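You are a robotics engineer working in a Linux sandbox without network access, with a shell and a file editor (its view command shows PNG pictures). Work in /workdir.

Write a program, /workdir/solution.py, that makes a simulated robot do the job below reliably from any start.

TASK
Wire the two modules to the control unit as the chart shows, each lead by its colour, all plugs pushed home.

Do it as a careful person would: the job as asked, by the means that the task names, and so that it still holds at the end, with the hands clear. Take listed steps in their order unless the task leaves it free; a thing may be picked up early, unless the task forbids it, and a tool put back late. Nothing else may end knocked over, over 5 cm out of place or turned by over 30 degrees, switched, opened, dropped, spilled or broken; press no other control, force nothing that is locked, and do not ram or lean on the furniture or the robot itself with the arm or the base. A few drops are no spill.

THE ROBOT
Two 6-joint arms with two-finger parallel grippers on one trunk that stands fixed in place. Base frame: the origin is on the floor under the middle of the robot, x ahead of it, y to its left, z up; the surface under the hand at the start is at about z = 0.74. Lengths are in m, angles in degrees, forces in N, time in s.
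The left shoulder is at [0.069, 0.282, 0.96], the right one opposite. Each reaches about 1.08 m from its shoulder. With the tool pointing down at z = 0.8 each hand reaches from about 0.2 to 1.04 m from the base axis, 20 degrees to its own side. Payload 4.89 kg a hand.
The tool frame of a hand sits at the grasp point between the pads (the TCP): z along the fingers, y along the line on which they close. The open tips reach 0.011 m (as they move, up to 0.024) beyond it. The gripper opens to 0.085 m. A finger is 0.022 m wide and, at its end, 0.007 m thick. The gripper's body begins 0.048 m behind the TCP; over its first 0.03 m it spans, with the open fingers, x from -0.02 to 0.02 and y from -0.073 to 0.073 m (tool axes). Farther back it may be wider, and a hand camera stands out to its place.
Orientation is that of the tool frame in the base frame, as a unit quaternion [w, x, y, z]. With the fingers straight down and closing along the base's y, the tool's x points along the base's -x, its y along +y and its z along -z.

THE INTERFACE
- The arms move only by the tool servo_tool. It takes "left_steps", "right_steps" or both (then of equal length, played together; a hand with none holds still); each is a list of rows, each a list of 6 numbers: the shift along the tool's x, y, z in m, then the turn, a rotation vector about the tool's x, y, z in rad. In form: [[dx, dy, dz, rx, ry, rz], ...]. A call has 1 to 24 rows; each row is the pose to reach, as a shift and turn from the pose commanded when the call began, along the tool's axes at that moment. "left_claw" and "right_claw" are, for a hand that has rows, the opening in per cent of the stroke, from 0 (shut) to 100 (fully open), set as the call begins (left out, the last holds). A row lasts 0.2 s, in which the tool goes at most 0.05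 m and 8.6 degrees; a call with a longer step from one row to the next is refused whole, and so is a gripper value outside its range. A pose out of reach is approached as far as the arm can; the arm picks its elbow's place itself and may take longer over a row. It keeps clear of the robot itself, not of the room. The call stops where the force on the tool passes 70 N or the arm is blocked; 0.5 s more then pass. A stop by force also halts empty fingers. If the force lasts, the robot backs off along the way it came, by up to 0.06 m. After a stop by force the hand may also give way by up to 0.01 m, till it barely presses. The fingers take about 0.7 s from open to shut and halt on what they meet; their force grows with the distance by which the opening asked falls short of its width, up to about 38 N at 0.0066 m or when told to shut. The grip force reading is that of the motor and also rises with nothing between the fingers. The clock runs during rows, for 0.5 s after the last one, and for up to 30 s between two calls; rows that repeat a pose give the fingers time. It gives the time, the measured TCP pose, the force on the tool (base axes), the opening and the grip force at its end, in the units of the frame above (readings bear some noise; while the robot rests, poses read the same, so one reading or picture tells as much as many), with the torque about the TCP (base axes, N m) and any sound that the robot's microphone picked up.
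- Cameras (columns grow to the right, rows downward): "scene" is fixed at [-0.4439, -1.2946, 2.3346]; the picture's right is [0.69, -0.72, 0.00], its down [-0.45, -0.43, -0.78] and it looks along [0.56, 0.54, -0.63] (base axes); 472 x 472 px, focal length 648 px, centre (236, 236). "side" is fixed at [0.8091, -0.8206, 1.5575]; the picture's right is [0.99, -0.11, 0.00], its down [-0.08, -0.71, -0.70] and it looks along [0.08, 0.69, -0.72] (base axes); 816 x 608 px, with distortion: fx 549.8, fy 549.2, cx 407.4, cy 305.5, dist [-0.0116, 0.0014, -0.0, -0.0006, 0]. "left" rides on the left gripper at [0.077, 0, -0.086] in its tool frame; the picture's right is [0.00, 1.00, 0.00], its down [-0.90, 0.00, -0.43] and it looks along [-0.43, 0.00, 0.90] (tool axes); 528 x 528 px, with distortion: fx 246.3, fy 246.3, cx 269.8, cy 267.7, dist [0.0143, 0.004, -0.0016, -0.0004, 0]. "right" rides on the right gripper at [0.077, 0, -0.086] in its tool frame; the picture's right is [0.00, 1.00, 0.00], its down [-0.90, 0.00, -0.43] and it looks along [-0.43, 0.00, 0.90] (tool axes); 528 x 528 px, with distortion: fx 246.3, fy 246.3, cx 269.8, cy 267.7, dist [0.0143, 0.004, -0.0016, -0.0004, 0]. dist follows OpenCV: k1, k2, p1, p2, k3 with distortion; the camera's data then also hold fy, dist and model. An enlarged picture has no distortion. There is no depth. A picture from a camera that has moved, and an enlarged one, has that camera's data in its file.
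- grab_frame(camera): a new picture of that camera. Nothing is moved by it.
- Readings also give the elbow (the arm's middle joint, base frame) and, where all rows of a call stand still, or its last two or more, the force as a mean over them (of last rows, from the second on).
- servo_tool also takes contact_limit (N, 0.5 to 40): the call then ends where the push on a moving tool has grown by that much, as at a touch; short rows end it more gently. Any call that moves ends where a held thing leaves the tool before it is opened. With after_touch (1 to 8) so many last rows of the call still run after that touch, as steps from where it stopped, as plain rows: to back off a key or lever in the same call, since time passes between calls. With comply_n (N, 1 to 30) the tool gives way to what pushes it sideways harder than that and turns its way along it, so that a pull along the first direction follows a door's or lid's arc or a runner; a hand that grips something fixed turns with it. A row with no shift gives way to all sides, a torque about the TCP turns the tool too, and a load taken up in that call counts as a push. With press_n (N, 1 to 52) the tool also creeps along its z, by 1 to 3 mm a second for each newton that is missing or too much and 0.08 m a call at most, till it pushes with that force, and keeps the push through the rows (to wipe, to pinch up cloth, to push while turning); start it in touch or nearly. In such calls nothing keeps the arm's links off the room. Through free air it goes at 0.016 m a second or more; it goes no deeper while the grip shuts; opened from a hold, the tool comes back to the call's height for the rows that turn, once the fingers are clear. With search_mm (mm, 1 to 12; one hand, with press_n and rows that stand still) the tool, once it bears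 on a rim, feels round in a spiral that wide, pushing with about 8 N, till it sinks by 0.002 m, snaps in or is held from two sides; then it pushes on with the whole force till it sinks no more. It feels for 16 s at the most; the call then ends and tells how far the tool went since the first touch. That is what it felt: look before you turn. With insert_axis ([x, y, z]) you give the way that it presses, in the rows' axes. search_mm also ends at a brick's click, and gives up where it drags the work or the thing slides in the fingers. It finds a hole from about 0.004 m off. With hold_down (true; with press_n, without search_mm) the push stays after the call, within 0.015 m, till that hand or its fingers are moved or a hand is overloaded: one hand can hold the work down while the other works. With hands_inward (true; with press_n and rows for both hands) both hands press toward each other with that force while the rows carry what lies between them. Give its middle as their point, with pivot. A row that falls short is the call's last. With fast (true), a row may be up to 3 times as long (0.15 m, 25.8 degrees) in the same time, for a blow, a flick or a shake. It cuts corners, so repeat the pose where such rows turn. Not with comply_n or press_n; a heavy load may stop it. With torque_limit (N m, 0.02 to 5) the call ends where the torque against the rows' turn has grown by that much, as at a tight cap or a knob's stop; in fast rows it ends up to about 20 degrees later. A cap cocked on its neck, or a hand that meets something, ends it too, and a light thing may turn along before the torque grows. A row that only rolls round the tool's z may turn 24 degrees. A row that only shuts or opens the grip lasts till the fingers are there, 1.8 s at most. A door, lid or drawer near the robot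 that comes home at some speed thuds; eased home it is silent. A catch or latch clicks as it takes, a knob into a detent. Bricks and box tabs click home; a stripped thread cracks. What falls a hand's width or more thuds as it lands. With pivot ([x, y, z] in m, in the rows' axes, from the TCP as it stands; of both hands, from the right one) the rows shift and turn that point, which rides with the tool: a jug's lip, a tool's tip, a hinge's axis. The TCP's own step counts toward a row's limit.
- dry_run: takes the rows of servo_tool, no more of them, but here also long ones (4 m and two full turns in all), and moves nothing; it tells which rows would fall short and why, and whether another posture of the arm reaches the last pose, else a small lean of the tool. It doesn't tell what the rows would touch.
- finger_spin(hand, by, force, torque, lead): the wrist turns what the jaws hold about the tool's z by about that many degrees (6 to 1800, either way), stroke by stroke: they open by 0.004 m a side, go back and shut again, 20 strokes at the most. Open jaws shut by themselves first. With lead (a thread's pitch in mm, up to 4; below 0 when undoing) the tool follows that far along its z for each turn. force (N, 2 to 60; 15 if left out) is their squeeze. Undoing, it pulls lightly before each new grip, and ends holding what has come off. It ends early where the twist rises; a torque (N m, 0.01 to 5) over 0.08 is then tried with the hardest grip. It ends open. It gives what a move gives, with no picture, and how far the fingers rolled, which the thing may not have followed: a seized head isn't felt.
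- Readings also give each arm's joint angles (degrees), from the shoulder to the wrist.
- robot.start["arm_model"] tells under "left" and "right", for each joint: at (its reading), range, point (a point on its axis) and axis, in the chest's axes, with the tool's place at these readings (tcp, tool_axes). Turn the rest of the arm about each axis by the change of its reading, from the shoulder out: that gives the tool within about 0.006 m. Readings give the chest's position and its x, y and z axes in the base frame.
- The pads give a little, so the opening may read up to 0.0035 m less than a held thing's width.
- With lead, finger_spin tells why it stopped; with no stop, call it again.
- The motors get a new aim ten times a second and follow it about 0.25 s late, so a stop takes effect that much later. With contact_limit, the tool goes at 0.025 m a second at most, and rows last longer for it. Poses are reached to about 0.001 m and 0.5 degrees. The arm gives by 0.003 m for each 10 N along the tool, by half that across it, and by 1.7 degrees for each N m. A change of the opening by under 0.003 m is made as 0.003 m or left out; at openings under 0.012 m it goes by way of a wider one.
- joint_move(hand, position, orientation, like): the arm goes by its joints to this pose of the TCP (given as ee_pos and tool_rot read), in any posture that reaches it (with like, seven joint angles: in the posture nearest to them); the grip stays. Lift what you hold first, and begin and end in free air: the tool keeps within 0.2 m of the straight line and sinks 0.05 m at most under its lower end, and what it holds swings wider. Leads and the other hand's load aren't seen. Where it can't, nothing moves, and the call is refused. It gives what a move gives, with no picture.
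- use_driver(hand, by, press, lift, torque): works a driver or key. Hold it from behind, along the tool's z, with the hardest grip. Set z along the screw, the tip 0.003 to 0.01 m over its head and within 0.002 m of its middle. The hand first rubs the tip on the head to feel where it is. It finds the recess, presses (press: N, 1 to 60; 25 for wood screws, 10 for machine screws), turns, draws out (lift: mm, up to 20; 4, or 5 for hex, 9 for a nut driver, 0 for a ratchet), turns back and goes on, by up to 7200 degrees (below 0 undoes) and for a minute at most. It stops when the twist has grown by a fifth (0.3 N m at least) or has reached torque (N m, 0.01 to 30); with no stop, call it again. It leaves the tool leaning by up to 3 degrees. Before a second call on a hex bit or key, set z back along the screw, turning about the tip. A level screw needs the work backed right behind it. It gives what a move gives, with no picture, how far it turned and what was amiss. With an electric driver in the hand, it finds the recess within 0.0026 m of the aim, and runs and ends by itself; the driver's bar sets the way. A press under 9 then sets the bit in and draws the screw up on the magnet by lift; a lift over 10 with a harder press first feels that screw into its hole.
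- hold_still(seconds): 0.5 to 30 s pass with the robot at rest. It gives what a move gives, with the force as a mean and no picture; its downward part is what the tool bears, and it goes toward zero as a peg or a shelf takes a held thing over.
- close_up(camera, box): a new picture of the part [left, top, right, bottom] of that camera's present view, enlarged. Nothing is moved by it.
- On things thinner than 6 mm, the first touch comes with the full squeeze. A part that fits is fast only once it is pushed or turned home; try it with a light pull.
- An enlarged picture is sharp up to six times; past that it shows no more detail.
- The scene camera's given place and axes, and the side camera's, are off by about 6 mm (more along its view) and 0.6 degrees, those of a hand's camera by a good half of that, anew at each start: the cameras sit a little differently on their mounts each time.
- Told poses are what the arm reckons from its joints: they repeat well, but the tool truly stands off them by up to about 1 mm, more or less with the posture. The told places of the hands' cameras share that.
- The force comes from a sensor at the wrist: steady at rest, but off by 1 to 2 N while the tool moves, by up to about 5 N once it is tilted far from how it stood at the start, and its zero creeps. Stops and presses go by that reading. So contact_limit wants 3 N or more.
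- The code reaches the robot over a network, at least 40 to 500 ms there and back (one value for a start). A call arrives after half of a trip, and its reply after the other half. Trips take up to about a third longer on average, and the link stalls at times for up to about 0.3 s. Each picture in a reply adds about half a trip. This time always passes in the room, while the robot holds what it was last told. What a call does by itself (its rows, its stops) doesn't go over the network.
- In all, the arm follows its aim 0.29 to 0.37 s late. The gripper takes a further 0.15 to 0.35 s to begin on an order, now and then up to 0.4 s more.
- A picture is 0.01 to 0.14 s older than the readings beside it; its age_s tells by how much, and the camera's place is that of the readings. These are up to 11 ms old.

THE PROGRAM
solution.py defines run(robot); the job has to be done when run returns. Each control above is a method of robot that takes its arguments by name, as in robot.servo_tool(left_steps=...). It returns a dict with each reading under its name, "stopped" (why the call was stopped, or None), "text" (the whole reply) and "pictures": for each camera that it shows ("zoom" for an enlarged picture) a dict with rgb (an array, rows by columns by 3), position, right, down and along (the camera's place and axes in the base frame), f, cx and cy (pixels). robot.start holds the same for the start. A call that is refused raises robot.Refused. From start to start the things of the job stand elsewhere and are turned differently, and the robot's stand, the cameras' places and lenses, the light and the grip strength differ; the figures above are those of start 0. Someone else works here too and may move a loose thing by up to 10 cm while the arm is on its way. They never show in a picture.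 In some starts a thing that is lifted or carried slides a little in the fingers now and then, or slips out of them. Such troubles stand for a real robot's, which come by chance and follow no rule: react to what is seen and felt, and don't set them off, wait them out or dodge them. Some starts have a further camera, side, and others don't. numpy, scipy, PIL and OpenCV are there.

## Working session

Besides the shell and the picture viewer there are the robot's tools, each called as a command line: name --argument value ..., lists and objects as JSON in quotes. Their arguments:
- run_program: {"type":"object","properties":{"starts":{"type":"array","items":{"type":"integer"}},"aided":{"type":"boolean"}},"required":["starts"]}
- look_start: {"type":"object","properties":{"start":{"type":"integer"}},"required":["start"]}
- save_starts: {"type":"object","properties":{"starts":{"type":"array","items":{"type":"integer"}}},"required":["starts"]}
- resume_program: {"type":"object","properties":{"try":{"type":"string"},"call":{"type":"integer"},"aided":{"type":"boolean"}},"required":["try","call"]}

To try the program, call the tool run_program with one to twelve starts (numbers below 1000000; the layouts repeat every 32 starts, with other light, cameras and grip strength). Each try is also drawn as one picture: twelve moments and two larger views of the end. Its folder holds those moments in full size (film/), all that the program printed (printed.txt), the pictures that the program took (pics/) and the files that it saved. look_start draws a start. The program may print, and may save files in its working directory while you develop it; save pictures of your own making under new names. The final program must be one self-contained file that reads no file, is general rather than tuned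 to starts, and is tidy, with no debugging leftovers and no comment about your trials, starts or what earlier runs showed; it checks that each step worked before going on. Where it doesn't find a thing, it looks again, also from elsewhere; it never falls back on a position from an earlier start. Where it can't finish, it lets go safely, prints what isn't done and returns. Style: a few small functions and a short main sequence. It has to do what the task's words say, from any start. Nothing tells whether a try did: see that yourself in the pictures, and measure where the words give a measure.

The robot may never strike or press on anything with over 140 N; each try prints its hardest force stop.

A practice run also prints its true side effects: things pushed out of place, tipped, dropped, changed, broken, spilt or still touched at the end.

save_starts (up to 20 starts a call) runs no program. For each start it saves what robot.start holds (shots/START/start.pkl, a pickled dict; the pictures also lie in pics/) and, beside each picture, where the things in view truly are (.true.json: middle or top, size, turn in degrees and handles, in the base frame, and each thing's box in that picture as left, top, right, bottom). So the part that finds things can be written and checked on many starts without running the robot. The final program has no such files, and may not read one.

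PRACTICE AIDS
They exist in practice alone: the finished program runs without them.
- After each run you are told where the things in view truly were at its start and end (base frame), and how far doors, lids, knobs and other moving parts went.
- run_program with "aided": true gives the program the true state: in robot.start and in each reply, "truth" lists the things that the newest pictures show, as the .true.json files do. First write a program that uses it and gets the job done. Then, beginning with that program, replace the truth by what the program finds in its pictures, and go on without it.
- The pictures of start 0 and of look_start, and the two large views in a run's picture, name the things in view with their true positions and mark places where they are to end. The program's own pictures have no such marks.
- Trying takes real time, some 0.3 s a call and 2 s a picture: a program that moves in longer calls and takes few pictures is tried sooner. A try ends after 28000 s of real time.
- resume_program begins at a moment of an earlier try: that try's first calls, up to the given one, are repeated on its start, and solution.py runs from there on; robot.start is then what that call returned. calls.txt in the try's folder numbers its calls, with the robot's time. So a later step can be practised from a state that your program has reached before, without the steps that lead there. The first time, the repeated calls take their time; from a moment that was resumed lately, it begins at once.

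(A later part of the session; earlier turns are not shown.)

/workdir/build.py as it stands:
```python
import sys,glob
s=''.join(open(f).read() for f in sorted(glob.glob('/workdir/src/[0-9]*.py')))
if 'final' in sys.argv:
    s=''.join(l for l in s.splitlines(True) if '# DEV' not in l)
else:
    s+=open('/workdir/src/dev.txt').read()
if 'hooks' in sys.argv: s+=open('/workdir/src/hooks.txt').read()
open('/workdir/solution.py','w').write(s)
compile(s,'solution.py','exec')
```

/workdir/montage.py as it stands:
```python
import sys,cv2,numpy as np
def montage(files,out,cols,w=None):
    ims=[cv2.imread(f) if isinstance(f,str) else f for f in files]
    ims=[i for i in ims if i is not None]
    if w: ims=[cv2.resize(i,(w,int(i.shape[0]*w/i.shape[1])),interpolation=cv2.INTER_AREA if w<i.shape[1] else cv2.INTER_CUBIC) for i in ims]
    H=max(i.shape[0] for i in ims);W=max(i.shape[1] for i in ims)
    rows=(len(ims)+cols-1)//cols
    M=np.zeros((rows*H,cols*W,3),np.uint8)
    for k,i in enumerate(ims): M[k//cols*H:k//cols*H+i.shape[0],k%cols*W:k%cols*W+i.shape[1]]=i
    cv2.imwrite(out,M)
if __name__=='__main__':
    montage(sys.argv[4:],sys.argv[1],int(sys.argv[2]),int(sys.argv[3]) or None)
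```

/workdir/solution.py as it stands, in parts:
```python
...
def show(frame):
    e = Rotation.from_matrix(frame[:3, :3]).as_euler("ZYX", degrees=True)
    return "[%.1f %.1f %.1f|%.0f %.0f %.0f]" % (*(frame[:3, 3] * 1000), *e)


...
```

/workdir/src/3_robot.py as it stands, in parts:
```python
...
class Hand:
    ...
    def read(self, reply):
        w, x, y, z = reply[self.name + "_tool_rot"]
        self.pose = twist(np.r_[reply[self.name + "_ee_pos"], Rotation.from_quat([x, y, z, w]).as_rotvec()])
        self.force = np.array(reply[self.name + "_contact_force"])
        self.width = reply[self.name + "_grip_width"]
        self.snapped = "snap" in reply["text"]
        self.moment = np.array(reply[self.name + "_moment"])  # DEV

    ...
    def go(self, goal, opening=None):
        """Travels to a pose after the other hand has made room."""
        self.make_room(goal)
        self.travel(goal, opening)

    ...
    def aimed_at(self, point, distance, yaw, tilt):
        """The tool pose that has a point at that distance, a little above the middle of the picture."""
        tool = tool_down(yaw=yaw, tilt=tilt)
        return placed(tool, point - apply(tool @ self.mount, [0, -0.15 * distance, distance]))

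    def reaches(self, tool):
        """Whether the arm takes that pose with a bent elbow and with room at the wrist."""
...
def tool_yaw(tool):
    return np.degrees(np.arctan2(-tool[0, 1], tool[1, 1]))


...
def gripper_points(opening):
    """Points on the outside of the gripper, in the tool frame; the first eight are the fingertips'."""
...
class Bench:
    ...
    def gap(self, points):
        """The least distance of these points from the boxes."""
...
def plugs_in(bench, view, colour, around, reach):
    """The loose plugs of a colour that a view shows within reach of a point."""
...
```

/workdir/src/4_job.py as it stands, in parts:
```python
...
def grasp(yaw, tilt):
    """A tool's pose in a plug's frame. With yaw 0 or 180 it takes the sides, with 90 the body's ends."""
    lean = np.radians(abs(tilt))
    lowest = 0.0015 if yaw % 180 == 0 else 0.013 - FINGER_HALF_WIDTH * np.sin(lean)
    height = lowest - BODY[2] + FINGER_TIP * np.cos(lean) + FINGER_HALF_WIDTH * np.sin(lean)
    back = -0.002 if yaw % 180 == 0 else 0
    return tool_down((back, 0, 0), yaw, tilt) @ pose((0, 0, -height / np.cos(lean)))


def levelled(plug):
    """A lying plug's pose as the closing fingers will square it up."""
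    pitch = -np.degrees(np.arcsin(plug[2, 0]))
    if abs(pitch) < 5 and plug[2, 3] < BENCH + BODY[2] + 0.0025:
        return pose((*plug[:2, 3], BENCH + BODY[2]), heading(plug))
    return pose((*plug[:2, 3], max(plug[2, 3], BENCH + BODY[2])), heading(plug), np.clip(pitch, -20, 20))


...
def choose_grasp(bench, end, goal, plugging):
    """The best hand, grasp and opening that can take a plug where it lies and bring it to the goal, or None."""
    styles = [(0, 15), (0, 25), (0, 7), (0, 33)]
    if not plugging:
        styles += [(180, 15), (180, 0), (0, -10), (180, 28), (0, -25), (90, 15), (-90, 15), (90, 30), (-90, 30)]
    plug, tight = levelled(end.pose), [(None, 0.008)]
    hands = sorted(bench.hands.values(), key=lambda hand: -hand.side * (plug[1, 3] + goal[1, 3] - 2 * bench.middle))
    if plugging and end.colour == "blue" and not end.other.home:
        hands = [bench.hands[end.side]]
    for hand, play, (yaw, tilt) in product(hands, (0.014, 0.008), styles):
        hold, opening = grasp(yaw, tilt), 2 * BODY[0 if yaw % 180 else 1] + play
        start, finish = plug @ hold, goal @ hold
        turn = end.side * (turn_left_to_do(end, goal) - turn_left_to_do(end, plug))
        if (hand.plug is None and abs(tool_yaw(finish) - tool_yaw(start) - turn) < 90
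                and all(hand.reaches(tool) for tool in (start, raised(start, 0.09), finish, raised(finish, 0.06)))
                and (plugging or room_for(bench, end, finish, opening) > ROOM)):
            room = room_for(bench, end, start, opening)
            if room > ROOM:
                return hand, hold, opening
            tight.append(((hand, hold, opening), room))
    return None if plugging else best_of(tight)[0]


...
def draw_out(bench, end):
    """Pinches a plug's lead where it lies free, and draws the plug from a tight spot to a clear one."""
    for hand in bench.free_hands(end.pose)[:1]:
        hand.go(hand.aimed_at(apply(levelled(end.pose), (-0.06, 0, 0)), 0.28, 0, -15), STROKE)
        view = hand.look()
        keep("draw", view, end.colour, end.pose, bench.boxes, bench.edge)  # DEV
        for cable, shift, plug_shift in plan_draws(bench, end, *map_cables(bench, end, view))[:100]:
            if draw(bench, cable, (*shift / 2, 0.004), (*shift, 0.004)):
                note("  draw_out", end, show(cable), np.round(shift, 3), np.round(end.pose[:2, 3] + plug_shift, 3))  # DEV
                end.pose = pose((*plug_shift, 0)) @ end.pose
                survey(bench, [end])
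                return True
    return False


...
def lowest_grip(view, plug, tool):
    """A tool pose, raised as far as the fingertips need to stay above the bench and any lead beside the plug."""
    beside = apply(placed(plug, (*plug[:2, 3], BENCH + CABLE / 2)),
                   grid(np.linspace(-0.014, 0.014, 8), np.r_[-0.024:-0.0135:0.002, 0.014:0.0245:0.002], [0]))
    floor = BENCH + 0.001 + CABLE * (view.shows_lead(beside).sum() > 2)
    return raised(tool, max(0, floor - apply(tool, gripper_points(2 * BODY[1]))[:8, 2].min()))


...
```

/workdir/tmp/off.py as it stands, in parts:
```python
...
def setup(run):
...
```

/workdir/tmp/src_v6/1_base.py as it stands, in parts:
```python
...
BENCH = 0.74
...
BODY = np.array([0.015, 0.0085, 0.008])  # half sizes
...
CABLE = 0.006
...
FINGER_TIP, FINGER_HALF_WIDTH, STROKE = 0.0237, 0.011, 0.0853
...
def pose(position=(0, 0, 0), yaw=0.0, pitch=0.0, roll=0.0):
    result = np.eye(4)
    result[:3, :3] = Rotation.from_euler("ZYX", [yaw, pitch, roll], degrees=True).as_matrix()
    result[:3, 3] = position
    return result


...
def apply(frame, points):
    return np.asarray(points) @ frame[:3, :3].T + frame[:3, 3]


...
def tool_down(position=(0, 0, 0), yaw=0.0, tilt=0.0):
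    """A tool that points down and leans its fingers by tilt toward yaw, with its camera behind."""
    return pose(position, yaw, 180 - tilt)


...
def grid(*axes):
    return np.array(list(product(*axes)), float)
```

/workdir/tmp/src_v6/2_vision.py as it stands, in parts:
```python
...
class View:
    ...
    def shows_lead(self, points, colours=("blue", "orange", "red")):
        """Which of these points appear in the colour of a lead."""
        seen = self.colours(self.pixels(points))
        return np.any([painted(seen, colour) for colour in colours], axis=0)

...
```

```bash
cd /workdir && sed -n 401,800p src/4_job.py; cat src/dev.txt src/hooks.txt tmp/off.py
```

```text
    """Lays a long lead's plug clear of the bows to come, so that its own lead covers no other plug."""
    find(bench, [end])
    places, yaws, trailing, costs = clearing_places(bench, end)
    chosen = relocate(bench, end, places, yaws, costs)
    end.other.pose = placed(end.other.pose, (*trailing[chosen], BENCH + BODY[2]))
    survey(bench, [end, end.other])


def pair_blue_plugs(bench):
    """Pairs the blue plugs so that those of a lead lie in line and its length apart."""
    def misfit(left, right):
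        askew = abs((inverse(left.pose) @ right.pose)[1, 3]) + abs((inverse(right.pose) @ left.pose)[1, 3])
        return abs(apart(left.pose, right.pose) - LENGTH["blue"]) + 0.1 * askew

    (a, b), (c, d) = bench.leads[3:]
    note("pairing", round(misfit(a, d) + misfit(c, b), 3), round(misfit(a, b) + misfit(c, d), 3))  # DEV
    if misfit(a, d) + misfit(c, b) < misfit(a, b) + misfit(c, d):
        b.swap(d)


def clear_front(bench):
    """Moves those plugs of the long leads that the short leads would cover, the foremost first."""
    ends = [end for end in bench.ends if end.colour not in SHORT_LEADS]
    moves = dict.fromkeys(ends, 0)
    survey(bench, ends)
    pair_blue_plugs(bench)
    while in_the_way := [end for end in ends if end.seen and moves[end] < 2 and
                         hindrance(bench, end.pose[None, :2, 3])[0] > 0.02 + 0.015 * moves[end]]:
        end = min(in_the_way, key=lambda end: end.pose[0, 3])
        moves[end] += 1
        persist(move_out, bench, end, tries=2)


def make_ready(bench, end):
    """Lays a plug so that a hand can take it the right way for its socket."""
    plug, seat = levelled(end.pose), bench.seat(end)
    turn = turn_left_to_do(end, plug)
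    y = np.clip(np.clip(plug[1, 3], seat[1, 3] - 0.38, seat[1, 3] + 0.38), bench.middle - 0.42, bench.middle + 0.42)
    face = bench.face(y - 0.1, y + 0.1)
    wish = np.array([np.clip(plug[0, 3], face - 0.13, face - 0.08), y])
    places = wish + grid(np.arange(-0.04, 0.011, 0.005), np.arange(-0.08, 0.081, 0.01))
    costs = np.linalg.norm(places - wish, axis=1) + crowding(bench, end, places)
    if not end.other.loose:
        anchor = bench.seat(end.other) if end.other.home else end.other.held
        reach = max(apart(plug, anchor), 0.18) if end.other.home else apart(plug, anchor) - 0.015
        costs += 5 * np.maximum(np.linalg.norm(places - anchor[:2, 3], axis=1) - reach, 0)
    note("make_ready", end, show(plug), "turn", round(turn))  # DEV
    yaw = end.side * np.clip(turn, 0, 45 if end.other.home and end.colour in SHORT_LEADS else 80)
    relocate(bench, end, places, np.full(len(places), yaw), costs)


def untwist_lead(end):
    """Lets go of a plug a little above the bench, so that its twisted lead rolls it upright."""
    note("  untwist", end)  # DEV
    carry(end, pose((0, -0.01 * end.side, 0.025)) @ end.held)
    let_go(end)


def fetch(bench, end):
    """Gets a plug into a hand, held the right way for its socket. A blue one is keyed, and narrower on its side."""
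    for attempt in range(4):
        if end.hand is not None:
            return
        find(bench, [end])
        if turn_left_to_do(end, end.pose) > 135 or not take(bench, end, bench.seat(end), True):
            make_ready(bench, end)
        elif end.colour == "blue" and end.hand.width < NARROW and attempt < 2:
            untwist_lead(end)
    if end.hand is None:
        raise Retry(f"the {end} can't be taken the right way")


# ---------------------------------------------------------------- plugging in

def locate_box(bench, hand, end):
    """Looks at an end's box from above its socket; returns the picture and the plug's pose when home."""
    box = bench.boxes[end.box]
    view = hand.look(apply(box, (0, 0.7 * LABELS[end.box][end.socket][0], SOCKET_HEIGHT)), 0.09)
    seen, share = fit_box(view, end.box, box)
    note("  box", end.box, show(inverse(box) @ seen), round(share, 2))  # DEV
    if share < 0.2:
        seen = search_box(bench.boxes, hand.look(), end.box)
        if seen is None:
            raise Retry(f"box {end.box} isn't where it was")
    bench.boxes[end.box] = placed(seen, (*seen[:2, 3], BENCH))
    return view, end.seat(seen)


def bring_to_socket(bench, end):
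    """Carries a held plug over its socket, finds that anew and lowers the plug before it; returns its seat."""
    plug, over = end.held, raised(bench.seat(end), 0.07)
    lifted = placed(plug, (*plug[:2, 3], max(plug[2, 3], over[2, 3] - 0.03)))
    face = bench.face(plug[1, 3], over[1, 3])

    def way(x, near):
        return lifted, placed(lifted, (min(x, plug[0, 3]), *lifted[1:3, 3])), placed(near, (x, *near[1:3, 3])), over

    end.hand.make_room(over)
    try:
        carry(end, *way(face - 0.065, over))
    except Caught:
        carry(end, *way(face - 0.24, raised(over, -0.04)))  # round the front of the bows
    _, seat = locate_box(bench, end.hand, end)
    before = seat @ pose((-NOSE[end.colour] - 0.014, 0, 0))
    carry(end, raised(before, 0.07), before)
    return seat


def line_up(end, seat):
    """Measures the hold where no label lies behind the plug, and sets its nose just before the socket."""
    for _ in range(3):
        carry(end, seat @ pose((-0.04, 0, 0)), guard=None)
        if measure_hold(end):
            break
    goal = seat @ pose((-NOSE[end.colour] - 0.003, 0, 0))
    for _ in range(3):
        carry(end, goal, guard=None)
        if np.abs((inverse(goal) @ end.held)[1:3, 3]).max() < 0.0005:
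            break


def push(end, seat, overshoot):
    """Pushes a plug in till it snaps or sticks, and at most by overshoot past its seat, as the box may slide.

    Returns how far it has come past its seat, or None if it snapped in.
    """
    hand, axis, zero = end.hand, seat[:3, 0], end.hand.force
    zero_moment = hand.moment  # DEV

    def past():
        return (inverse(seat) @ end.held)[0, 3]

    stopped = hand.shift(axis * max(-past() - 0.004, 0.002))
    while not hand.snapped:
        force = hand.force - zero
        along = -force @ axis
        note("    push", round(-past() * 1000, 1), np.round(force, 1), np.round(hand.moment - zero_moment + np.cross(hand.pose[:3, 3] - (hand.pose @ hand.plug @ pose((0.02, 0, 0)))[:3, 3], force), 2))  # DEV
        on_rim = along > 14 and past() < 0.0025 - NOSE[end.colour]
        if stopped or on_rim or along > 45 or past() > overshoot or hand.width < 0.012:
            return past()
        stopped = hand.shift(axis * 0.003 + 0.0001 * (force + along * axis))
    note("    push", round(-past() * 1000, 1), np.round(hand.force - zero, 1), "True")  # DEV
    hand.shift(axis * 0.0015)
    return None


def leave_in_socket(end, seat):
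    end.home = True
    let_go(end, 0.00025 * max(-end.hand.force @ seat[:3, 0] - 5, 0) * -seat[:3, 0])


def look_into_socket(bench, hand, end):
    """An end's seat, and how far out of it its plug is seen to stand."""
    for yaw in (0, 30, -30):
        hand.go(raised(bench.seat(end) @ grasp(0, 15) @ pose(yaw=yaw), 0.07), 0.028)
        view, seat = locate_box(bench, hand, end)
        plug, share = best_of(fit_plug(view, end.colour, seat @ pose((x, 0, 0)), SEATED) for x in (0, -0.005))
        note("  is_home", end, show(inverse(seat) @ plug), round(share, 2), "true", truth(seat))  # DEV
        if share > 0.3:
            return seat, -(inverse(seat) @ plug)[0, 3]
    end.home = False
    raise Retry(f"the {end} isn't in its socket")


def check_home(bench, end, snapped=True):
    """Looks whether a plug is flush in its socket; takes it anew and pushes if it isn't or if it didn't snap."""
    hand = bench.free_hands(bench.seat(end))[0]
    for _ in range(4):
        seat, out = look_into_socket(bench, hand, end)
        if snapped and out < 0.0022:
            return
        plug, end.home = seat @ pose((-out, 0, 0)), False
        hand.move(raised(plug @ grasp(0, 15), 0.025))
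        close_on(end, hand, plug, plug @ grasp(0, 15))
        push(end, seat, 0.06)
        leave_in_socket(end, seat)
        snapped = True
    end.home = False
    raise Retry(f"the {end} doesn't go home")


def connect(bench, end):
    """Gets one end of a lead home."""
    if end.home:
        return check_home(bench, end)
    fetch(bench, end)
    seat = bring_to_socket(bench, end)
    for _ in range(3):
        line_up(end, seat)
        past = push(end, seat, 0.004)
        if past is None or past > 0.0025 - NOSE[end.colour]:
            leave_in_socket(end, seat)
            return check_home(bench, end, past is None)
    raise Retry(f"the {end} doesn't enter its socket")


# ---------------------------------------------------------------- the leads

def choose_outer_plug(bench, first, second):
    find(bench, [first, second])
    if abs(first.pose[1, 3] - bench.middle) < abs(second.pose[1, 3] - bench.middle):
        first.swap(second)


def wire_short_lead(bench, lead):
    """Brings a short lead round from beside its module, outer plug first, with the other trailing."""
    first, second = sorted(lead, key=lambda end: end.box != "unit")
    persist(choose_outer_plug, bench, first, second, tries=1)
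    if persist(connect, bench, first):
        second.pose = bench.seat(first) @ pose((-0.1, 0.15 * second.side, 0))
    persist(connect, bench, second)


def cross(leads):
    """Whether the straight lines between the plugs of two leads cross or come close."""
    lines = np.array([[end.pose[:2, 3] for end in lead[::-1]] for lead in leads])
    shared = lines[:, 0, 1].max(), lines[:, 1, 1].min()
    gaps = np.subtract(*(np.interp(shared, line[:, 1], line[:, 0]) for line in lines))
    return gaps.min() < 0.02 and gaps.max() > -0.02


def order_blue_leads(bench):
    """Settles which blue lead goes first, and where: it is to lie on top and to leave the other's plugs free."""
    def rest(lead):
        return next(other for other in bench.leads[3:] if other is not lead)

    def cost(lead, sockets):
        own, others = (np.array([end.pose[:2, 3] for end in ends]) for ends in (lead, rest(lead)))
        on_top = max(end.layer for end in lead) > max(end.layer for end in rest(lead))
        covering = np.clip(0.055 - bench.outside_bow(sockets, others), 0, 0.07).sum()
        return covering + 0.1 * (own - others)[:, 0].mean() - on_top * (0.07 if cross(bench.leads[3:]) else 0.015)

    lead, sockets = min(product(bench.leads[3:], repeat=2), key=lambda choice: cost(*choice))
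    note("  blue order", *sockets, cross(bench.leads[3:]), [e.layer for e in bench.ends[6:]], [round(cost(*c), 3) for c in product(bench.leads[3:], repeat=2)])  # DEV
    for end, twin in zip(lead, sockets):
        end.swap(twin)
    bench.leads[3:] = sockets, rest(sockets)


def hang_together(left, right):
    """Draws two held plugs gently apart and feels whether they are on one lead."""
    for end in (right, left):
        carry(end, raised(end.held, 0.02))
    hand, tail = left.hand, (BOOT[1, 0], 0, 0)
    way = apply(left.held, tail) - apply(right.held, tail)
    slack = LENGTH["blue"] + 2 * tail[0] - np.linalg.norm(way)
    if slack > 0.015:
        carry(left, pose((slack - 0.01) * unit(way)) @ left.held)
    before = hand.pose  # DEV
    taut = hand.follow(poses_between(hand.pose, pose(0.05 * unit(way)) @ hand.pose, 0.0025), contact_limit=4)
    note("  taut", bool(taut), "slack", round(slack, 4), "went", round(apart(before, hand.pose), 4), hand.force, right.hand.force)  # DEV
    hand.shift(-0.015 * unit(way))
    if min(hand.width, right.hand.width) < 0.012:
        raise Retry("a blue plug slipped out")
    return bool(taut)


def take_both_ends(bench, left, right):
    """Takes both ends of a long lead, so that neither strays."""
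    find(bench, [left, right])
    fetch(bench, left)
    fetch(bench, right)
    if left.hand is None:
        raise Retry(f"the {left} had to be set down")


def take_first_blue_lead(bench, *ends):
    find(bench, ends)
    order_blue_leads(bench)
    (left, right), (_, twin) = bench.leads[3:]
    take_both_ends(bench, left, right)
    if not hang_together(left, right):
        set_down(bench, right)
        right.swap(twin)
        raise Retry("the two blue plugs were of different leads")


def hold_up(bench, end, y):
    """Lifts a held plug to that y, in front of the sockets."""
    plug = end.held
    x = min(plug[0, 3], bench.face(bench.middle, plug[1, 3]) - 0.1)
    carry(end, pose((0, -0.01 * end.side, 0.03)) @ plug, pose((x, y, BENCH + 0.06), 70 * end.side))


def give_slack(bench, left, right):
    """Holds a lead's left plug where the right one reaches its socket with ease, without pulling it taut."""
    y = np.clip(left.held[1, 3], *(bench.seat(right)[1, 3] + np.array([0.3, 0.38])))
    if y > left.held[1, 3] - 0.02:
        hold_up(bench, right, right.held[1, 3] + y - left.held[1, 3] + 0.04)
    hold_up(bench, left, y)


def wire_held_lead(bench, left, right):
    if left.hand is not None:
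        persist(give_slack, bench, left, right, tries=1)
    persist(connect, bench, right)
    persist(connect, bench, left)


def wire_blue_leads(bench):
    if persist(take_first_blue_lead, bench, *bench.leads[3], *bench.leads[4]):
        wire_held_lead(bench, *bench.leads[3])
        persist(take_both_ends, bench, *bench.leads[4], tries=2)
        wire_held_lead(bench, *bench.leads[4])


def check_all(bench):
    """Looks at every plug once more, and connects again those that have come out."""
    for end in sorted(bench.ends, key=lambda end: -bench.seat(end)[1, 3]):
        persist(connect, bench, end, tries=3)


def park(bench):
    for hand in bench.hands.values():
        hand.park()


def run(robot):
    bench = Bench(robot)
    red, black, (orange_left, orange_right) = bench.leads[:3]
    if persist(find_boxes, bench, tries=2):
        persist(clear_front, bench)
        wire_short_lead(bench, red)
        wire_short_lead(bench, black)
        persist(connect, bench, orange_left)
        wire_blue_leads(bench)
        persist(connect, bench, orange_right)
        check_all(bench)
    persist(park, bench)
    for end in bench.ends:
        if not end.home:
            print(f"Not done: the {end} isn't home.")


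# ---- development aids
import time, collections
DEV = {"calls": 0, "time": collections.Counter(), "sim": 0, "pic": ""}


def show(frame):
    e = Rotation.from_matrix(frame[:3, :3]).as_euler("ZYX", degrees=True)
    return "[%.1f %.1f %.1f|%.0f %.0f %.0f]" % (*(frame[:3, 3] * 1000), *e)


def note(*items):
    import re
    print("#%d" % DEV["calls"], re.sub(r"np\.float64\(([^)]*)\)", r"\1", " ".join(str(i) for i in items)).replace("'", ""), flush=True)


def truth(frame):
    things = [t for t in DEV.get("truth") or [] if "plug" in t["name"]]
    if not things:
        return ""
    t = min(things, key=lambda t: np.linalg.norm(t["centre"] - frame[:3, 3]))
    centre = apply(inverse(frame), t["centre"]) - [0.0015 * ("blue" in t["name"]), 0, 0]
    return "<%.1f %.1f %.1f tilt %s>" % (*(centre * 1000), t.get("tilt"))


def keep(name, *things):
    import os, pickle
    os.makedirs("kept", exist_ok=True)
    plain = [dict(lens=t.lens, error=t.mount_error.copy(), gripper=t.gripper) if isinstance(t, View) else t for t in things]
    pickle.dump((plain, DEV.get("truth")), open("kept/%s_%03d.pkl" % (name, DEV["calls"]), "wb"))


class Spy:
    def __init__(self, robot):
        self.robot, self.start, self.Refused = robot, robot.start, robot.Refused

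    def __getattr__(self, name):
        def call(**kw):
            DEV["calls"] += 1
            if DEV["calls"] > 700:
                raise SystemError("too many calls")
            t = time.time()
            reply = getattr(self.robot, name)(**kw)
            DEV["time"][name] += round(time.time() - t, 1)
            if reply.get("truth"):
                DEV["truth"] = reply["truth"]["things"] if isinstance(reply["truth"], dict) else reply["truth"]
            if "heard" in reply["text"] and "snap" not in reply["text"]:
                note("   HEARD", reply["text"][reply["text"].index("heard"):][:60].replace("\n", " "))
            if name in ("grab_frame", "close_up"):
                import os
                from PIL import Image
                os.makedirs("calls", exist_ok=True)
                for picture in reply["pictures"].values():
                    Image.fromarray(picture["rgb"]).save("calls/%03d.jpg" % DEV["calls"], quality=88)
            return reply
        return call


real_run = run


def run(robot):
    import builtins, io, contextlib, traceback, warnings
    warnings.simplefilter("ignore")
    t = time.time()
    with open("log.txt", "w", buffering=1) as f, contextlib.redirect_stdout(f):
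        try:
            real_run(Spy(robot))
        except Exception:
            traceback.print_exc(file=f)
        note("real time", time.strftime("%H:%M:%S", time.gmtime(t)), round(time.time() - t), {k: round(v) for k, v in DEV["time"].items()})
    lines = open("log.txt").read().split("\n")
    print("\n".join([l[:150] for l in lines if l and not l.startswith("#")][-6:]), lines[-2])


# ---- provoked troubles (development only)
hooked_run = run


def overhang_hook(length):
    original = wire_blue_leads

    def hooked(bench):
        original(bench)
        end = bench.leads[2][1]
        note("== HOOK overhang", length)
        fetch(bench, end)
        anchor = bench.seat(end.other)[:2, 3]
        spot = np.array([bench.edge, anchor[1] - np.sqrt(max((0.55 - length) ** 2 - (anchor[0] - bench.edge) ** 2, 0))])
        p = end.held
        carry(end, placed(p, (p[0, 3] - 0.01, p[1, 3] + 0.02, BENCH + 0.05)), pose((bench.edge - 0.06, spot[1] - 0.03, BENCH + 0.05), -130),
              pose((bench.edge - 0.08, spot[1] - 0.04, BENCH - 0.01), -150))
        let_go(end)
        end.pose = p
    globals()["wire_blue_leads"] = hooked


def run(robot):
    key = round(robot.start["left_ee_pos"][0], 3), round(robot.start["left_ee_pos"][1], 3)
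    g = globals()
    def near(x, y): return abs(key[0] - x) + abs(key[1] - y) < 0.003
    if near(0.5799, 0.3083):
        g["cross"] = lambda leads: False
    if near(0.5495, 0.1103):
        overhang_hook(0.12)
    if near(0.5103, 0.2316):
        overhang_hook(0.22)
    if near(0.5224, 0.2032):
        original = hindrance
        g["hindrance"] = lambda bench, places: 0 * original(bench, places)
    hooked_run(robot)
# offline bench for a run without log
import sys,json,glob,pickle,os;sys.path.insert(0,'/workdir')
from solution import *
import solution
from PIL import Image
def pics(run): return sorted([p for p in glob.glob(run+'/pics/*.png') if '/000_' not in p],key=lambda p:int(p.split('/')[-1].split('_')[0]))
def lens(f):
    d=json.load(open(f[:-4]+'.json')); d['rgb']=np.array(Image.open(f).convert('RGB')); return d
def setup(run):
    if os.path.exists(run+'/off.pkl'): boxes,errs=pickle.load(open(run+'/off.pkl','rb'))
    else:
        ps=pics(run); errs=[np.zeros(6),np.zeros(6)]; boxes={}; s=[]
        for k,mod in enumerate('AB'):
            v=View(lens(ps[5*k]),errs[k])
            if k==0: boxes['unit']=search_box(boxes,v,'unit')
            boxes[mod]=search_box(boxes,v,mod)
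            for j,name in enumerate((mod,mod,mod,'unit')):
                v=View(lens(ps[5*k+1+j]),errs[k]); b=search_box(boxes,v,name)
                if b is not None: boxes[name]=b; s.append((v,name,b))
        print(np.round(calibrate(boxes,s,errs),2)); pickle.dump((boxes,errs),open(run+'/off.pkl','wb'))
    class R: start=pickle.load(open(sorted(glob.glob('/workdir/shots/*/start.pkl'))[0],'rb'))
    b=Bench(R); b.boxes.update(boxes); b.edge=0.6
    for h,e in zip(b.hands.values(),errs): h.mount_error[:]=e
    def view(n,side=None):
        f=[p for p in pics(run) if int(p.split('/')[-1].split('_')[0])==n][0]; d=lens(f)
        side=side or (LEFT if 'left' in f or ('zoom' in f and d['position'][1]>b.middle) else RIGHT)
        h=b.hands[side]; v=View(d,h.mount_error); tool=v.told@inverse(h.mount)
        if 'zoom' not in f: v.gripper=[apply(tool,p) for p in gripper_parts(STROKE)]
        return v
    return b,view
```

```bash
cd /workdir && ls runs | tail -30; ls tmp; cat runs/016_start18/printed.txt; cat runs/016_start20/printed.txt; cat runs/016_start24/printed.txt; cat runs/016_start19/printed.txt; cat runs/016_start22/printed.txt
```

```text
014_start72
014_start73
014_start74
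014_start75
014_start76
014_start79
015_start64
015_start66
015_start70
015_start71
015_start72
015_start73
015_start74
015_start75
015_start76
015_start77
015_start78
015_start79
016_start16
016_start17
016_start18
016_start19
016_start20
016_start21
016_start22
016_start23
016_start24
016_start25
016_start26
016_start27
bows.py
brief.py
bundle.py
cal.py
calls.py
charts.py
col.py
dims.py
drawkept.py
drawtest.py
final_v6.py
h2.py
holdall.pkl
holdall.py
holds.pkl
holds.py
holdtest.py
lay.py
m.png
m1.png
m2.png
odd.py
off.py
plan.py
sheet.py
src_v1
src_v2
src_v3
src_v4
src_v5
src_v6
t1.py
t2.py
t3.py
top.py
tri.py
x004.pkl
the right arm fell short of its goal
the right arm fell short of its goal
the right arm fell short of its goal
the right arm fell short of its goal
the right arm fell short of its goal
the right arm fell short of its goal
the right arm fell short of its goal
the right arm fell short of its goal
the right arm fell short of its goal
the right arm fell short of its goal
the right arm fell short of its goal
the right arm fell short of its goal
the right arm fell short of its goal
Not done: the blue plug for B IN isn't home.
stopped in row 3 (right hand): the held thing left the tool; the commanded pose is now the measured one
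the blue plug for B IN slipped out
the black plug for B - isn't where it was
the black plug for B - isn't where it was
the black plug for B - isn't where it was
the black plug for B - isn't where it was
the right arm fell short of its goal
the fingers didn't close squarely on the red plug for A +
the right hand was caught on its way
stopped in row 5 (right hand): the held thing left the tool; the commanded pose is now the measured one
the blue plug for B IN slipped out
```

```bash
cd /workdir && ls runs/016_start18 runs/016_start18/pics | head -150 | tr '\n' ' '; wc -l runs/016_start18/calls.txt; cat tmp/sheet.py
```

```text
runs/016_start18: calls.txt film film.png off.pkl pics printed.txt solution.py  runs/016_start18/pics: 000_left.json 000_left.png 000_right.json 000_right.png 000_scene.json 000_scene.png 000_side.json 000_side.png 004_left.json 004_left.png 006_zoom.json 006_zoom.png 009_zoom.json 009_zoom.png 011_zoom.json 011_zoom.png 014_zoom.json 014_zoom.png 018_right.json 018_right.png 020_zoom.json 020_zoom.png 023_zoom.json 023_zoom.png 025_zoom.json 025_zoom.png 028_zoom.json 028_zoom.png 032_left.json 032_left.png 035_right.json 035_right.png 036_right.json 036_right.png 039_zoom.json 039_zoom.png 041_zoom.json 041_zoom.png 051_left.json 051_left.png 055_right.json 055_right.png 056_right.json 056_right.png 059_zoom.json 059_zoom.png 061_zoom.json 061_zoom.png 072_right.json 072_right.png 073_left.json 073_left.png 075_right.json 075_right.png 080_right.json 080_right.png 084_right.json 084_right.png 088_right.json 088_right.png 093_left.json 093_left.png 095_zoom.json 095_zoom.png 098_zoom.json 098_zoom.png 107_left.json 107_left.png 110_right.json 110_right.png 112_left.json 112_left.png 113_left.json 113_left.png 117_zoom.json 117_zoom.png 119_zoom.json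 119_zoom.png 129_left.json 129_left.png 132_zoom.json 132_zoom.png 134_zoom.json 134_zoom.png 140_zoom.json 140_zoom.png 143_zoom.json 143_zoom.png 155_zoom.json 155_zoom.png 158_left.json 158_left.png 161_zoom.json 161_zoom.png 163_zoom.json 163_zoom.png 167_zoom.json 167_zoom.png 171_zoom.json 171_zoom.png 183_zoom.json 183_zoom.png 185_right.json 185_right.png 187_right.json 187_right.png 189_zoom.json 189_zoom.png 191_zoom.json 191_zoom.png 203_right.json 203_right.png 205_zoom.json 205_zoom.png 207_zoom.json 207_zoom.png 214_zoom.json 214_zoom.png 217_zoom.json 217_zoom.png 227_zoom.json 227_zoom.png 231_right.json 231_right.png 233_zoom.json 233_zoom.png 235_zoom.json 235_zoom.png 240_zoom.json 240_zoom.png 243_zoom.json 243_zoom.png 253_zoom.json 253_zoom.png 256_left.json 256_left.png 258_zoom.json 258_zoom.png 260_zoom.json 260_zoom.png 433 runs/016_start18/calls.txt
# montage of a run's own pictures: run cols size lo hi
import sys;sys.path.insert(0,'/workdir')
from montage import montage
import glob,cv2
run,cols,size,lo,hi=sys.argv[1],*map(int,sys.argv[2:6])
fs=sorted([f for f in glob.glob(run+'/pics/*.png') if lo<=int(f.split('/')[-1].split('_')[0])<=hi],key=lambda p:int(p.split('/')[-1].split('_')[0]))
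if len(sys.argv)>6: fs=[f for f in fs if sys.argv[6] in f.split('/')[-1]]
ims=[]
for f in fs:
    im=cv2.resize(cv2.imread(f),(size,size),interpolation=cv2.INTER_AREA); cv2.putText(im,f.split('/')[-1][:-4],(5,16),0,0.55,(0,255,255),2); ims.append(im)
montage(ims,'/workdir/tmp/m.png',cols,size)
```

```bash
cd /workdir && python3 tmp/sheet.py runs/016_start18 3 440 32 90 right
```

```text
(no output)
```

View /workdir/tmp/m.png

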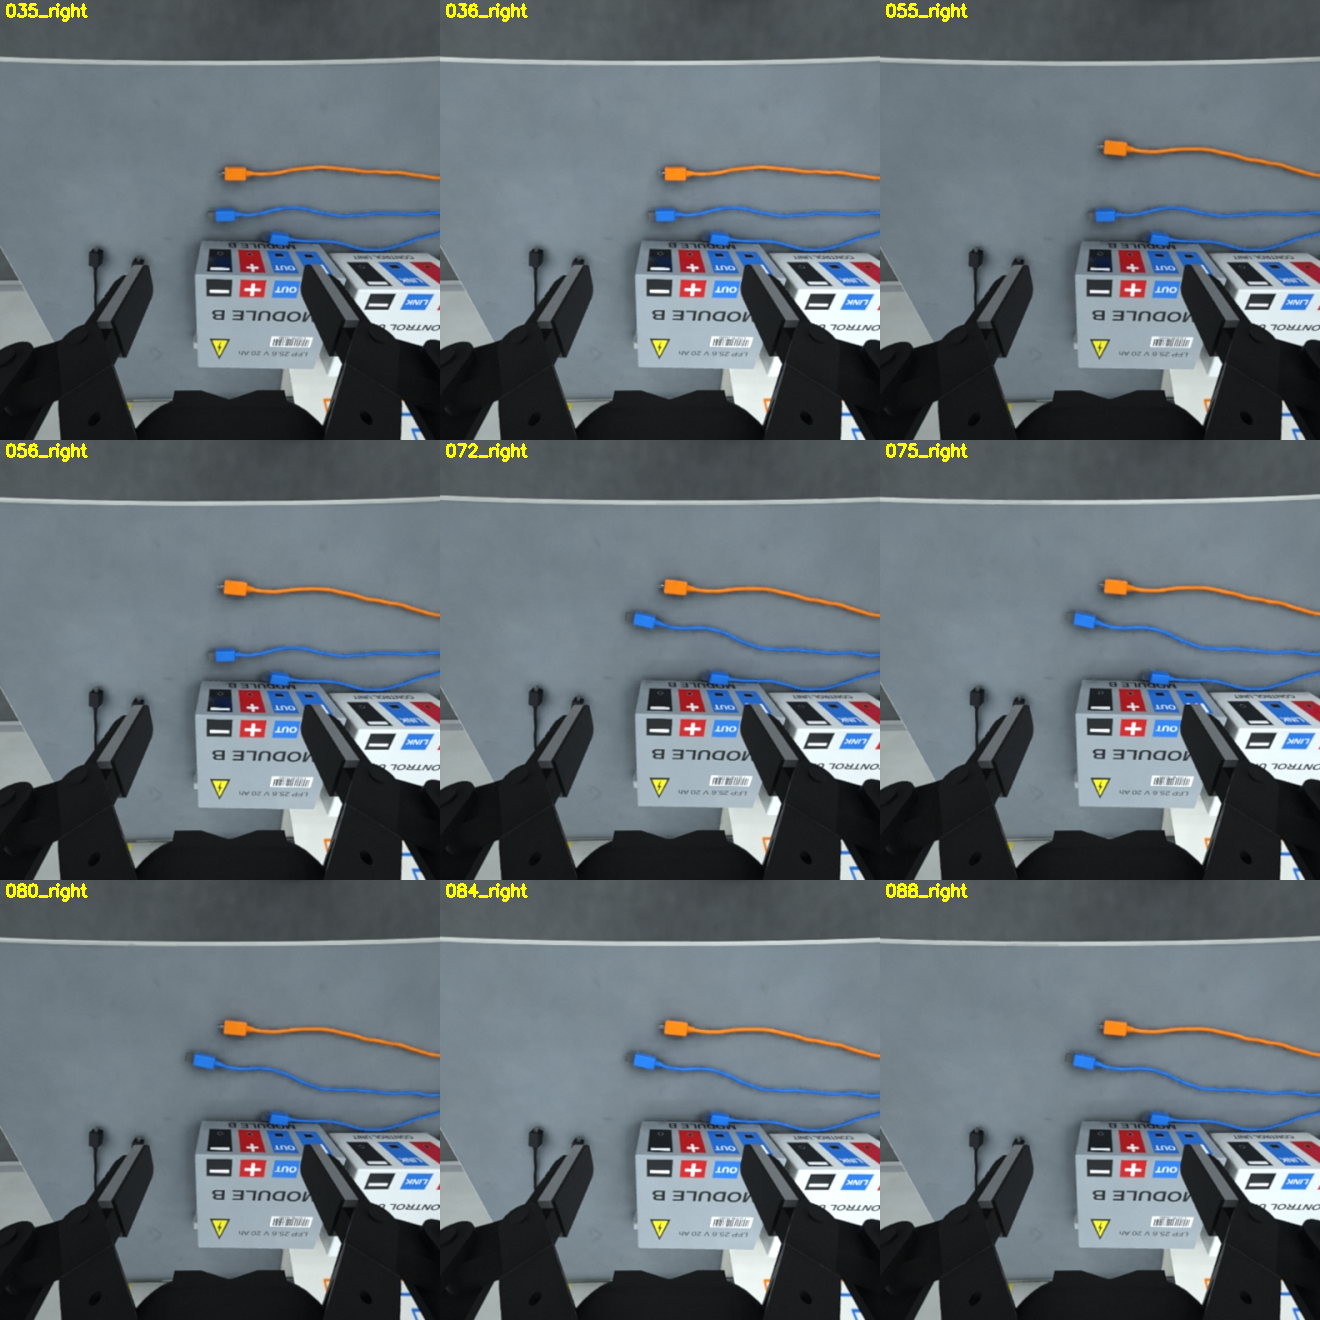

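```bash
cd /workdir && python3 - <<'EOF'
import re
p='src/4_job.py'; s=open(p).read()
old=s[s.index("    lean = np.radians(abs(tilt))\n    lowest"):s.index("def levelled")]
new='''    lean = np.radians(abs(tilt))
    if yaw % 180:  # the tips' edge passes over the nose and the boot, and ends level with the body's top
        slide = max(FINGER_HALF_WIDTH - 0.003 / np.sin(lean), 0)
        return tool_down(yaw=yaw, tilt=tilt) @ pose((slide, 0, -FINGER_TIP - 0.005 / np.cos(lean)))
    height = 0.0015 - BODY[2] + FINGER_TIP * np.cos(lean) + FINGER_HALF_WIDTH * np.sin(lean)
    return tool_down((-0.002, 0, 0), yaw, tilt) @ pose((0, 0, -height / np.cos(lean)))


'''
s=s.replace(old,new)
open(p,'w').write(s)
EOF
python3 build.py && cat > tmp/t18.py <<'EOF'
import sys;sys.path.insert(0,'/workdir/tmp')
from off import *
b,view=setup('runs/016_start18')
print({n:show(x) for n,x in b.boxes.items()})
v=view(72)
ps=plugs_in(b,v,'blue',np.array([0.8,-0.2,0.74]),0.3)
for p,s in ps: print(show(p),s)
end=b.leads[3][1]; end.pose=max((p for p,s in ps),key=lambda p:p[0,3]); end.seen=True
for e in b.ends:
    if e is not end: e.pose=pose((0.6,0.5,BENCH))
for yaw in (90,-90):
  for tilt in (15,25,30,35,40,45):
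    t=levelled(end.pose)@grasp(yaw,tilt)
    for play in (0.014,0.008):
        pts=apply(t,gripper_points(0.03+play))
        print(yaw,tilt,play,'gap %.1f'%(1000*b.gap(pts)),'low %.1f %.1f'%(1000*(pts[:8,2].min()-BENCH),1000*(pts[8:,2].min()-BENCH)),[h.reaches(t) for h in b.hands.values()])
EOF
python3 tmp/t18.py
```

```text
{'unit': '[869.6 0.0 740.0|-0 0 0]', 'A': '[870.3 217.1 740.0|-0 0 0]', 'B': '[846.0 -203.8 740.0|-2 0 0]'}
[740.8 -293.4 746.4|-102 2 5] 1.0
[838.2 -174.1 747.9|-100 -4 2] 0.8448275862068966
90 15 0.014 gap 0.0 low 10.2 29.2 [np.False_, np.True_]
90 15 0.008 gap 0.0 low 10.2 29.2 [np.False_, np.True_]
90 25 0.014 gap 1.2 low 6.7 24.6 [np.True_, np.True_]
90 25 0.008 gap 1.6 low 6.7 24.6 [np.True_, np.True_]
90 30 0.014 gap 3.0 low 5.0 22.1 [np.True_, np.True_]
90 30 0.008 gap 3.4 low 5.0 22.1 [np.True_, np.True_]
90 35 0.014 gap 4.5 low 3.4 19.5 [np.True_, np.True_]
90 35 0.008 gap 4.9 low 3.4 19.5 [np.True_, np.True_]
90 40 0.014 gap 5.9 low 1.9 13.8 [np.True_, np.True_]
90 40 0.008 gap 6.3 low 1.9 13.8 [np.True_, np.True_]
90 45 0.014 gap 7.2 low 0.4 0.2 [np.True_, np.True_]
90 45 0.008 gap 7.6 low 0.4 0.2 [np.True_, np.True_]
-90 15 0.014 gap 0.0 low 10.2 29.2 [np.False_, np.False_]
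-90 15 0.008 gap 0.0 low 10.2 29.2 [np.False_, np.False_]
-90 25 0.014 gap 0.0 low 6.7 24.6 [np.False_, np.False_]
-90 25 0.008 gap 0.0 low 6.7 24.6 [np.False_, np.False_]
-90 30 0.014 gap 0.0 low 5.0 22.1 [np.False_, np.False_]
-90 30 0.008 gap 0.0 low 5.0 22.1 [np.False_, np.False_]
-90 35 0.014 gap 0.0 low 3.4 19.5 [np.False_, np.False_]
-90 35 0.008 gap 0.0 low 3.4 19.5 [np.False_, np.False_]
-90 40 0.014 gap 0.0 low 1.9 13.8 [np.False_, np.False_]
-90 40 0.008 gap 0.0 low 1.9 13.8 [np.False_, np.False_]
-90 45 0.014 gap 0.0 low 0.4 0.2 [np.False_, np.False_]
-90 45 0.008 gap 0.0 low 0.4 0.2 [np.False_, np.False_]
```

```bash
cd /workdir && python3 - <<'EOF'
p='src/4_job.py'; s=open(p).read()
old='''        styles += [(180, 15), (180, 0), (0, -10), (180, 28), (0, -25), (90, 15), (-90, 15), (90, 30), (-90, 30)]
'''
new='''        styles += [(180, 15), (180, 0), (0, -10), (180, 28), (0, -25)]
        styles += [(yaw, tilt) for tilt in (15, 28, 38) for yaw in (90, -90)]
'''
assert old in s; s=s.replace(old,new)
old='''    floor = BENCH + 0.001 + CABLE * (view.shows_lead(beside).sum() > 2)
'''
new='''    by_its_sides = abs(tool[:3, 1] @ plug[:3, 1]) > 0.5
    floor = BENCH + 0.001 + CABLE * (by_its_sides and view.shows_lead(beside).sum() > 2)
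'''
assert old in s; s=s.replace(old,new)
old='''        hand.go(hand.aimed_at(apply(levelled(end.pose), (-0.06, 0, 0)), 0.28, 0, -15), STROKE)
'''
new='''        above = [hand.aimed_at(apply(levelled(end.pose), (-0.06, 0, 0)), 0.28, 0, tilt) for tilt in (-15, 0, 15)]
        hand.go(next(filter(hand.reaches, above), above[-1]), STROKE)
'''
assert old in s; s=s.replace(old,new)
open(p,'w').write(s)
EOF
python3 build.py && cat > tmp/holes.py <<'EOF'
import sys;sys.path.insert(0,'/workdir/tmp')
from off import *
b,view=setup('runs/016_start18')
end=b.leads[3][1]; end.seen=True
for e in b.ends:
    if e is not end: e.pose=pose((0.6,0.5,BENCH))
for name in ('B','unit'):
  print(name,'     '+' '.join('%4d'%h for h in range(-180,181,15)))
  for d in (0.009,0.015,0.02,0.03,0.04,0.05,0.06,0.08):
    row=[]
    for h in range(-180,181,15):
        end.pose=b.boxes[name]@pose((-d,0.02,BODY[2]),h)
        pts=apply(end.pose,grid((-0.03,0.028),[0],[0])); 
        if b.gap(pts)<0.002: row.append('   .'); continue
        goal=pose((0.72,-0.3,BENCH+BODY[2]),-100)
        c=choose_grasp(b,end,goal,False)
        row.append('  XX' if c is None else '%4d'%round(tool_yaw(c[1])))
    print('%.3f '%d,' '.join(row))
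EOF
python3 tmp/holes.py; python3 tmp/sheet.py runs/016_start20 3 440 255 290
```

```text
B      -180 -165 -150 -135 -120 -105  -90  -75  -60  -45  -30  -15    0   15   30   45   60   75   90  105  120  135  150  165  180
0.009     .    .    .    .    .    .   90    .    .    .    .    .    .    .    .    .    .    .   XX    .    .    .    .    .    .
0.015     .    .    .    .    .   90   90   90    .    .    .    .    .    .    .    .    .   XX   XX   XX    .    .    .    .    .
0.020     .    .    .    .   90   90   90   90   90    .    .    .    .    .    .    .   XX   XX   XX   XX   XX    .    .    .    .
0.030     .    .  180   90   90   90   90   90   90   90    0    0    0    0    0   XX   XX   XX   XX   XX   XX   XX  180    .    .
0.040   180  180  180   90   90   90   90   90   90    0    0    0    0    0    0    0   XX   XX   XX   XX   XX   XX  180  180  180
0.050   180  180  180  180   90   90   90   90    0    0    0    0    0    0    0    0    0   XX   XX   XX   XX  180  180  180  180
0.060   180  180  180  180  180   90   90   90    0    0    0    0    0    0    0    0    0   XX   XX   XX  180  180  180  180  180
0.080   180  180  180  180    0    0    0    0    0    0    0    0    0    0    0    0    0  180  180  180  180  180  180  180  180
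unit      -180 -165 -150 -135 -120 -105  -90  -75  -60  -45  -30  -15    0   15   30   45   60   75   90  105  120  135  150  165  180
0.009     .    .    .    .    .    .   90    .    .    .    .    .    .    .    .    .    .    .   XX    .    .    .    .    .    .
0.015     .    .    .    .    .   90   90   90    .    .    .    .    .    .    .    .    .   XX   XX   XX    .    .    .    .    .
0.020     .    .    .    .   90   90   90   90   90    .    .    .    .    .    .    .   XX   XX   XX   XX   XX    .    .    .    .
0.030     .    .  180   90   90   90   90   90   90   90    0    0    0    0    0   XX   XX   XX   XX   XX   XX   XX  180    .    .
0.040   180  180  180   90   90   90   90   90   90    0    0    0    0    0    0    0   XX   XX   XX   XX   XX   XX  180  180  180
0.050   180  180  180  180   90   90   90   90    0    0    0    0    0    0    0    0    0   XX   XX   XX   XX  180  180  180  180
0.060   180  180  180  180  180   90   90   90    0    0    0    0    0    0    0    0    0   XX   XX   XX  180  180  180  180  180
0.080   180  180  180    0  180    0    0    0    0    0    0    0    0    0    0    0    0  180  180  180  180  180  180  180  180
```

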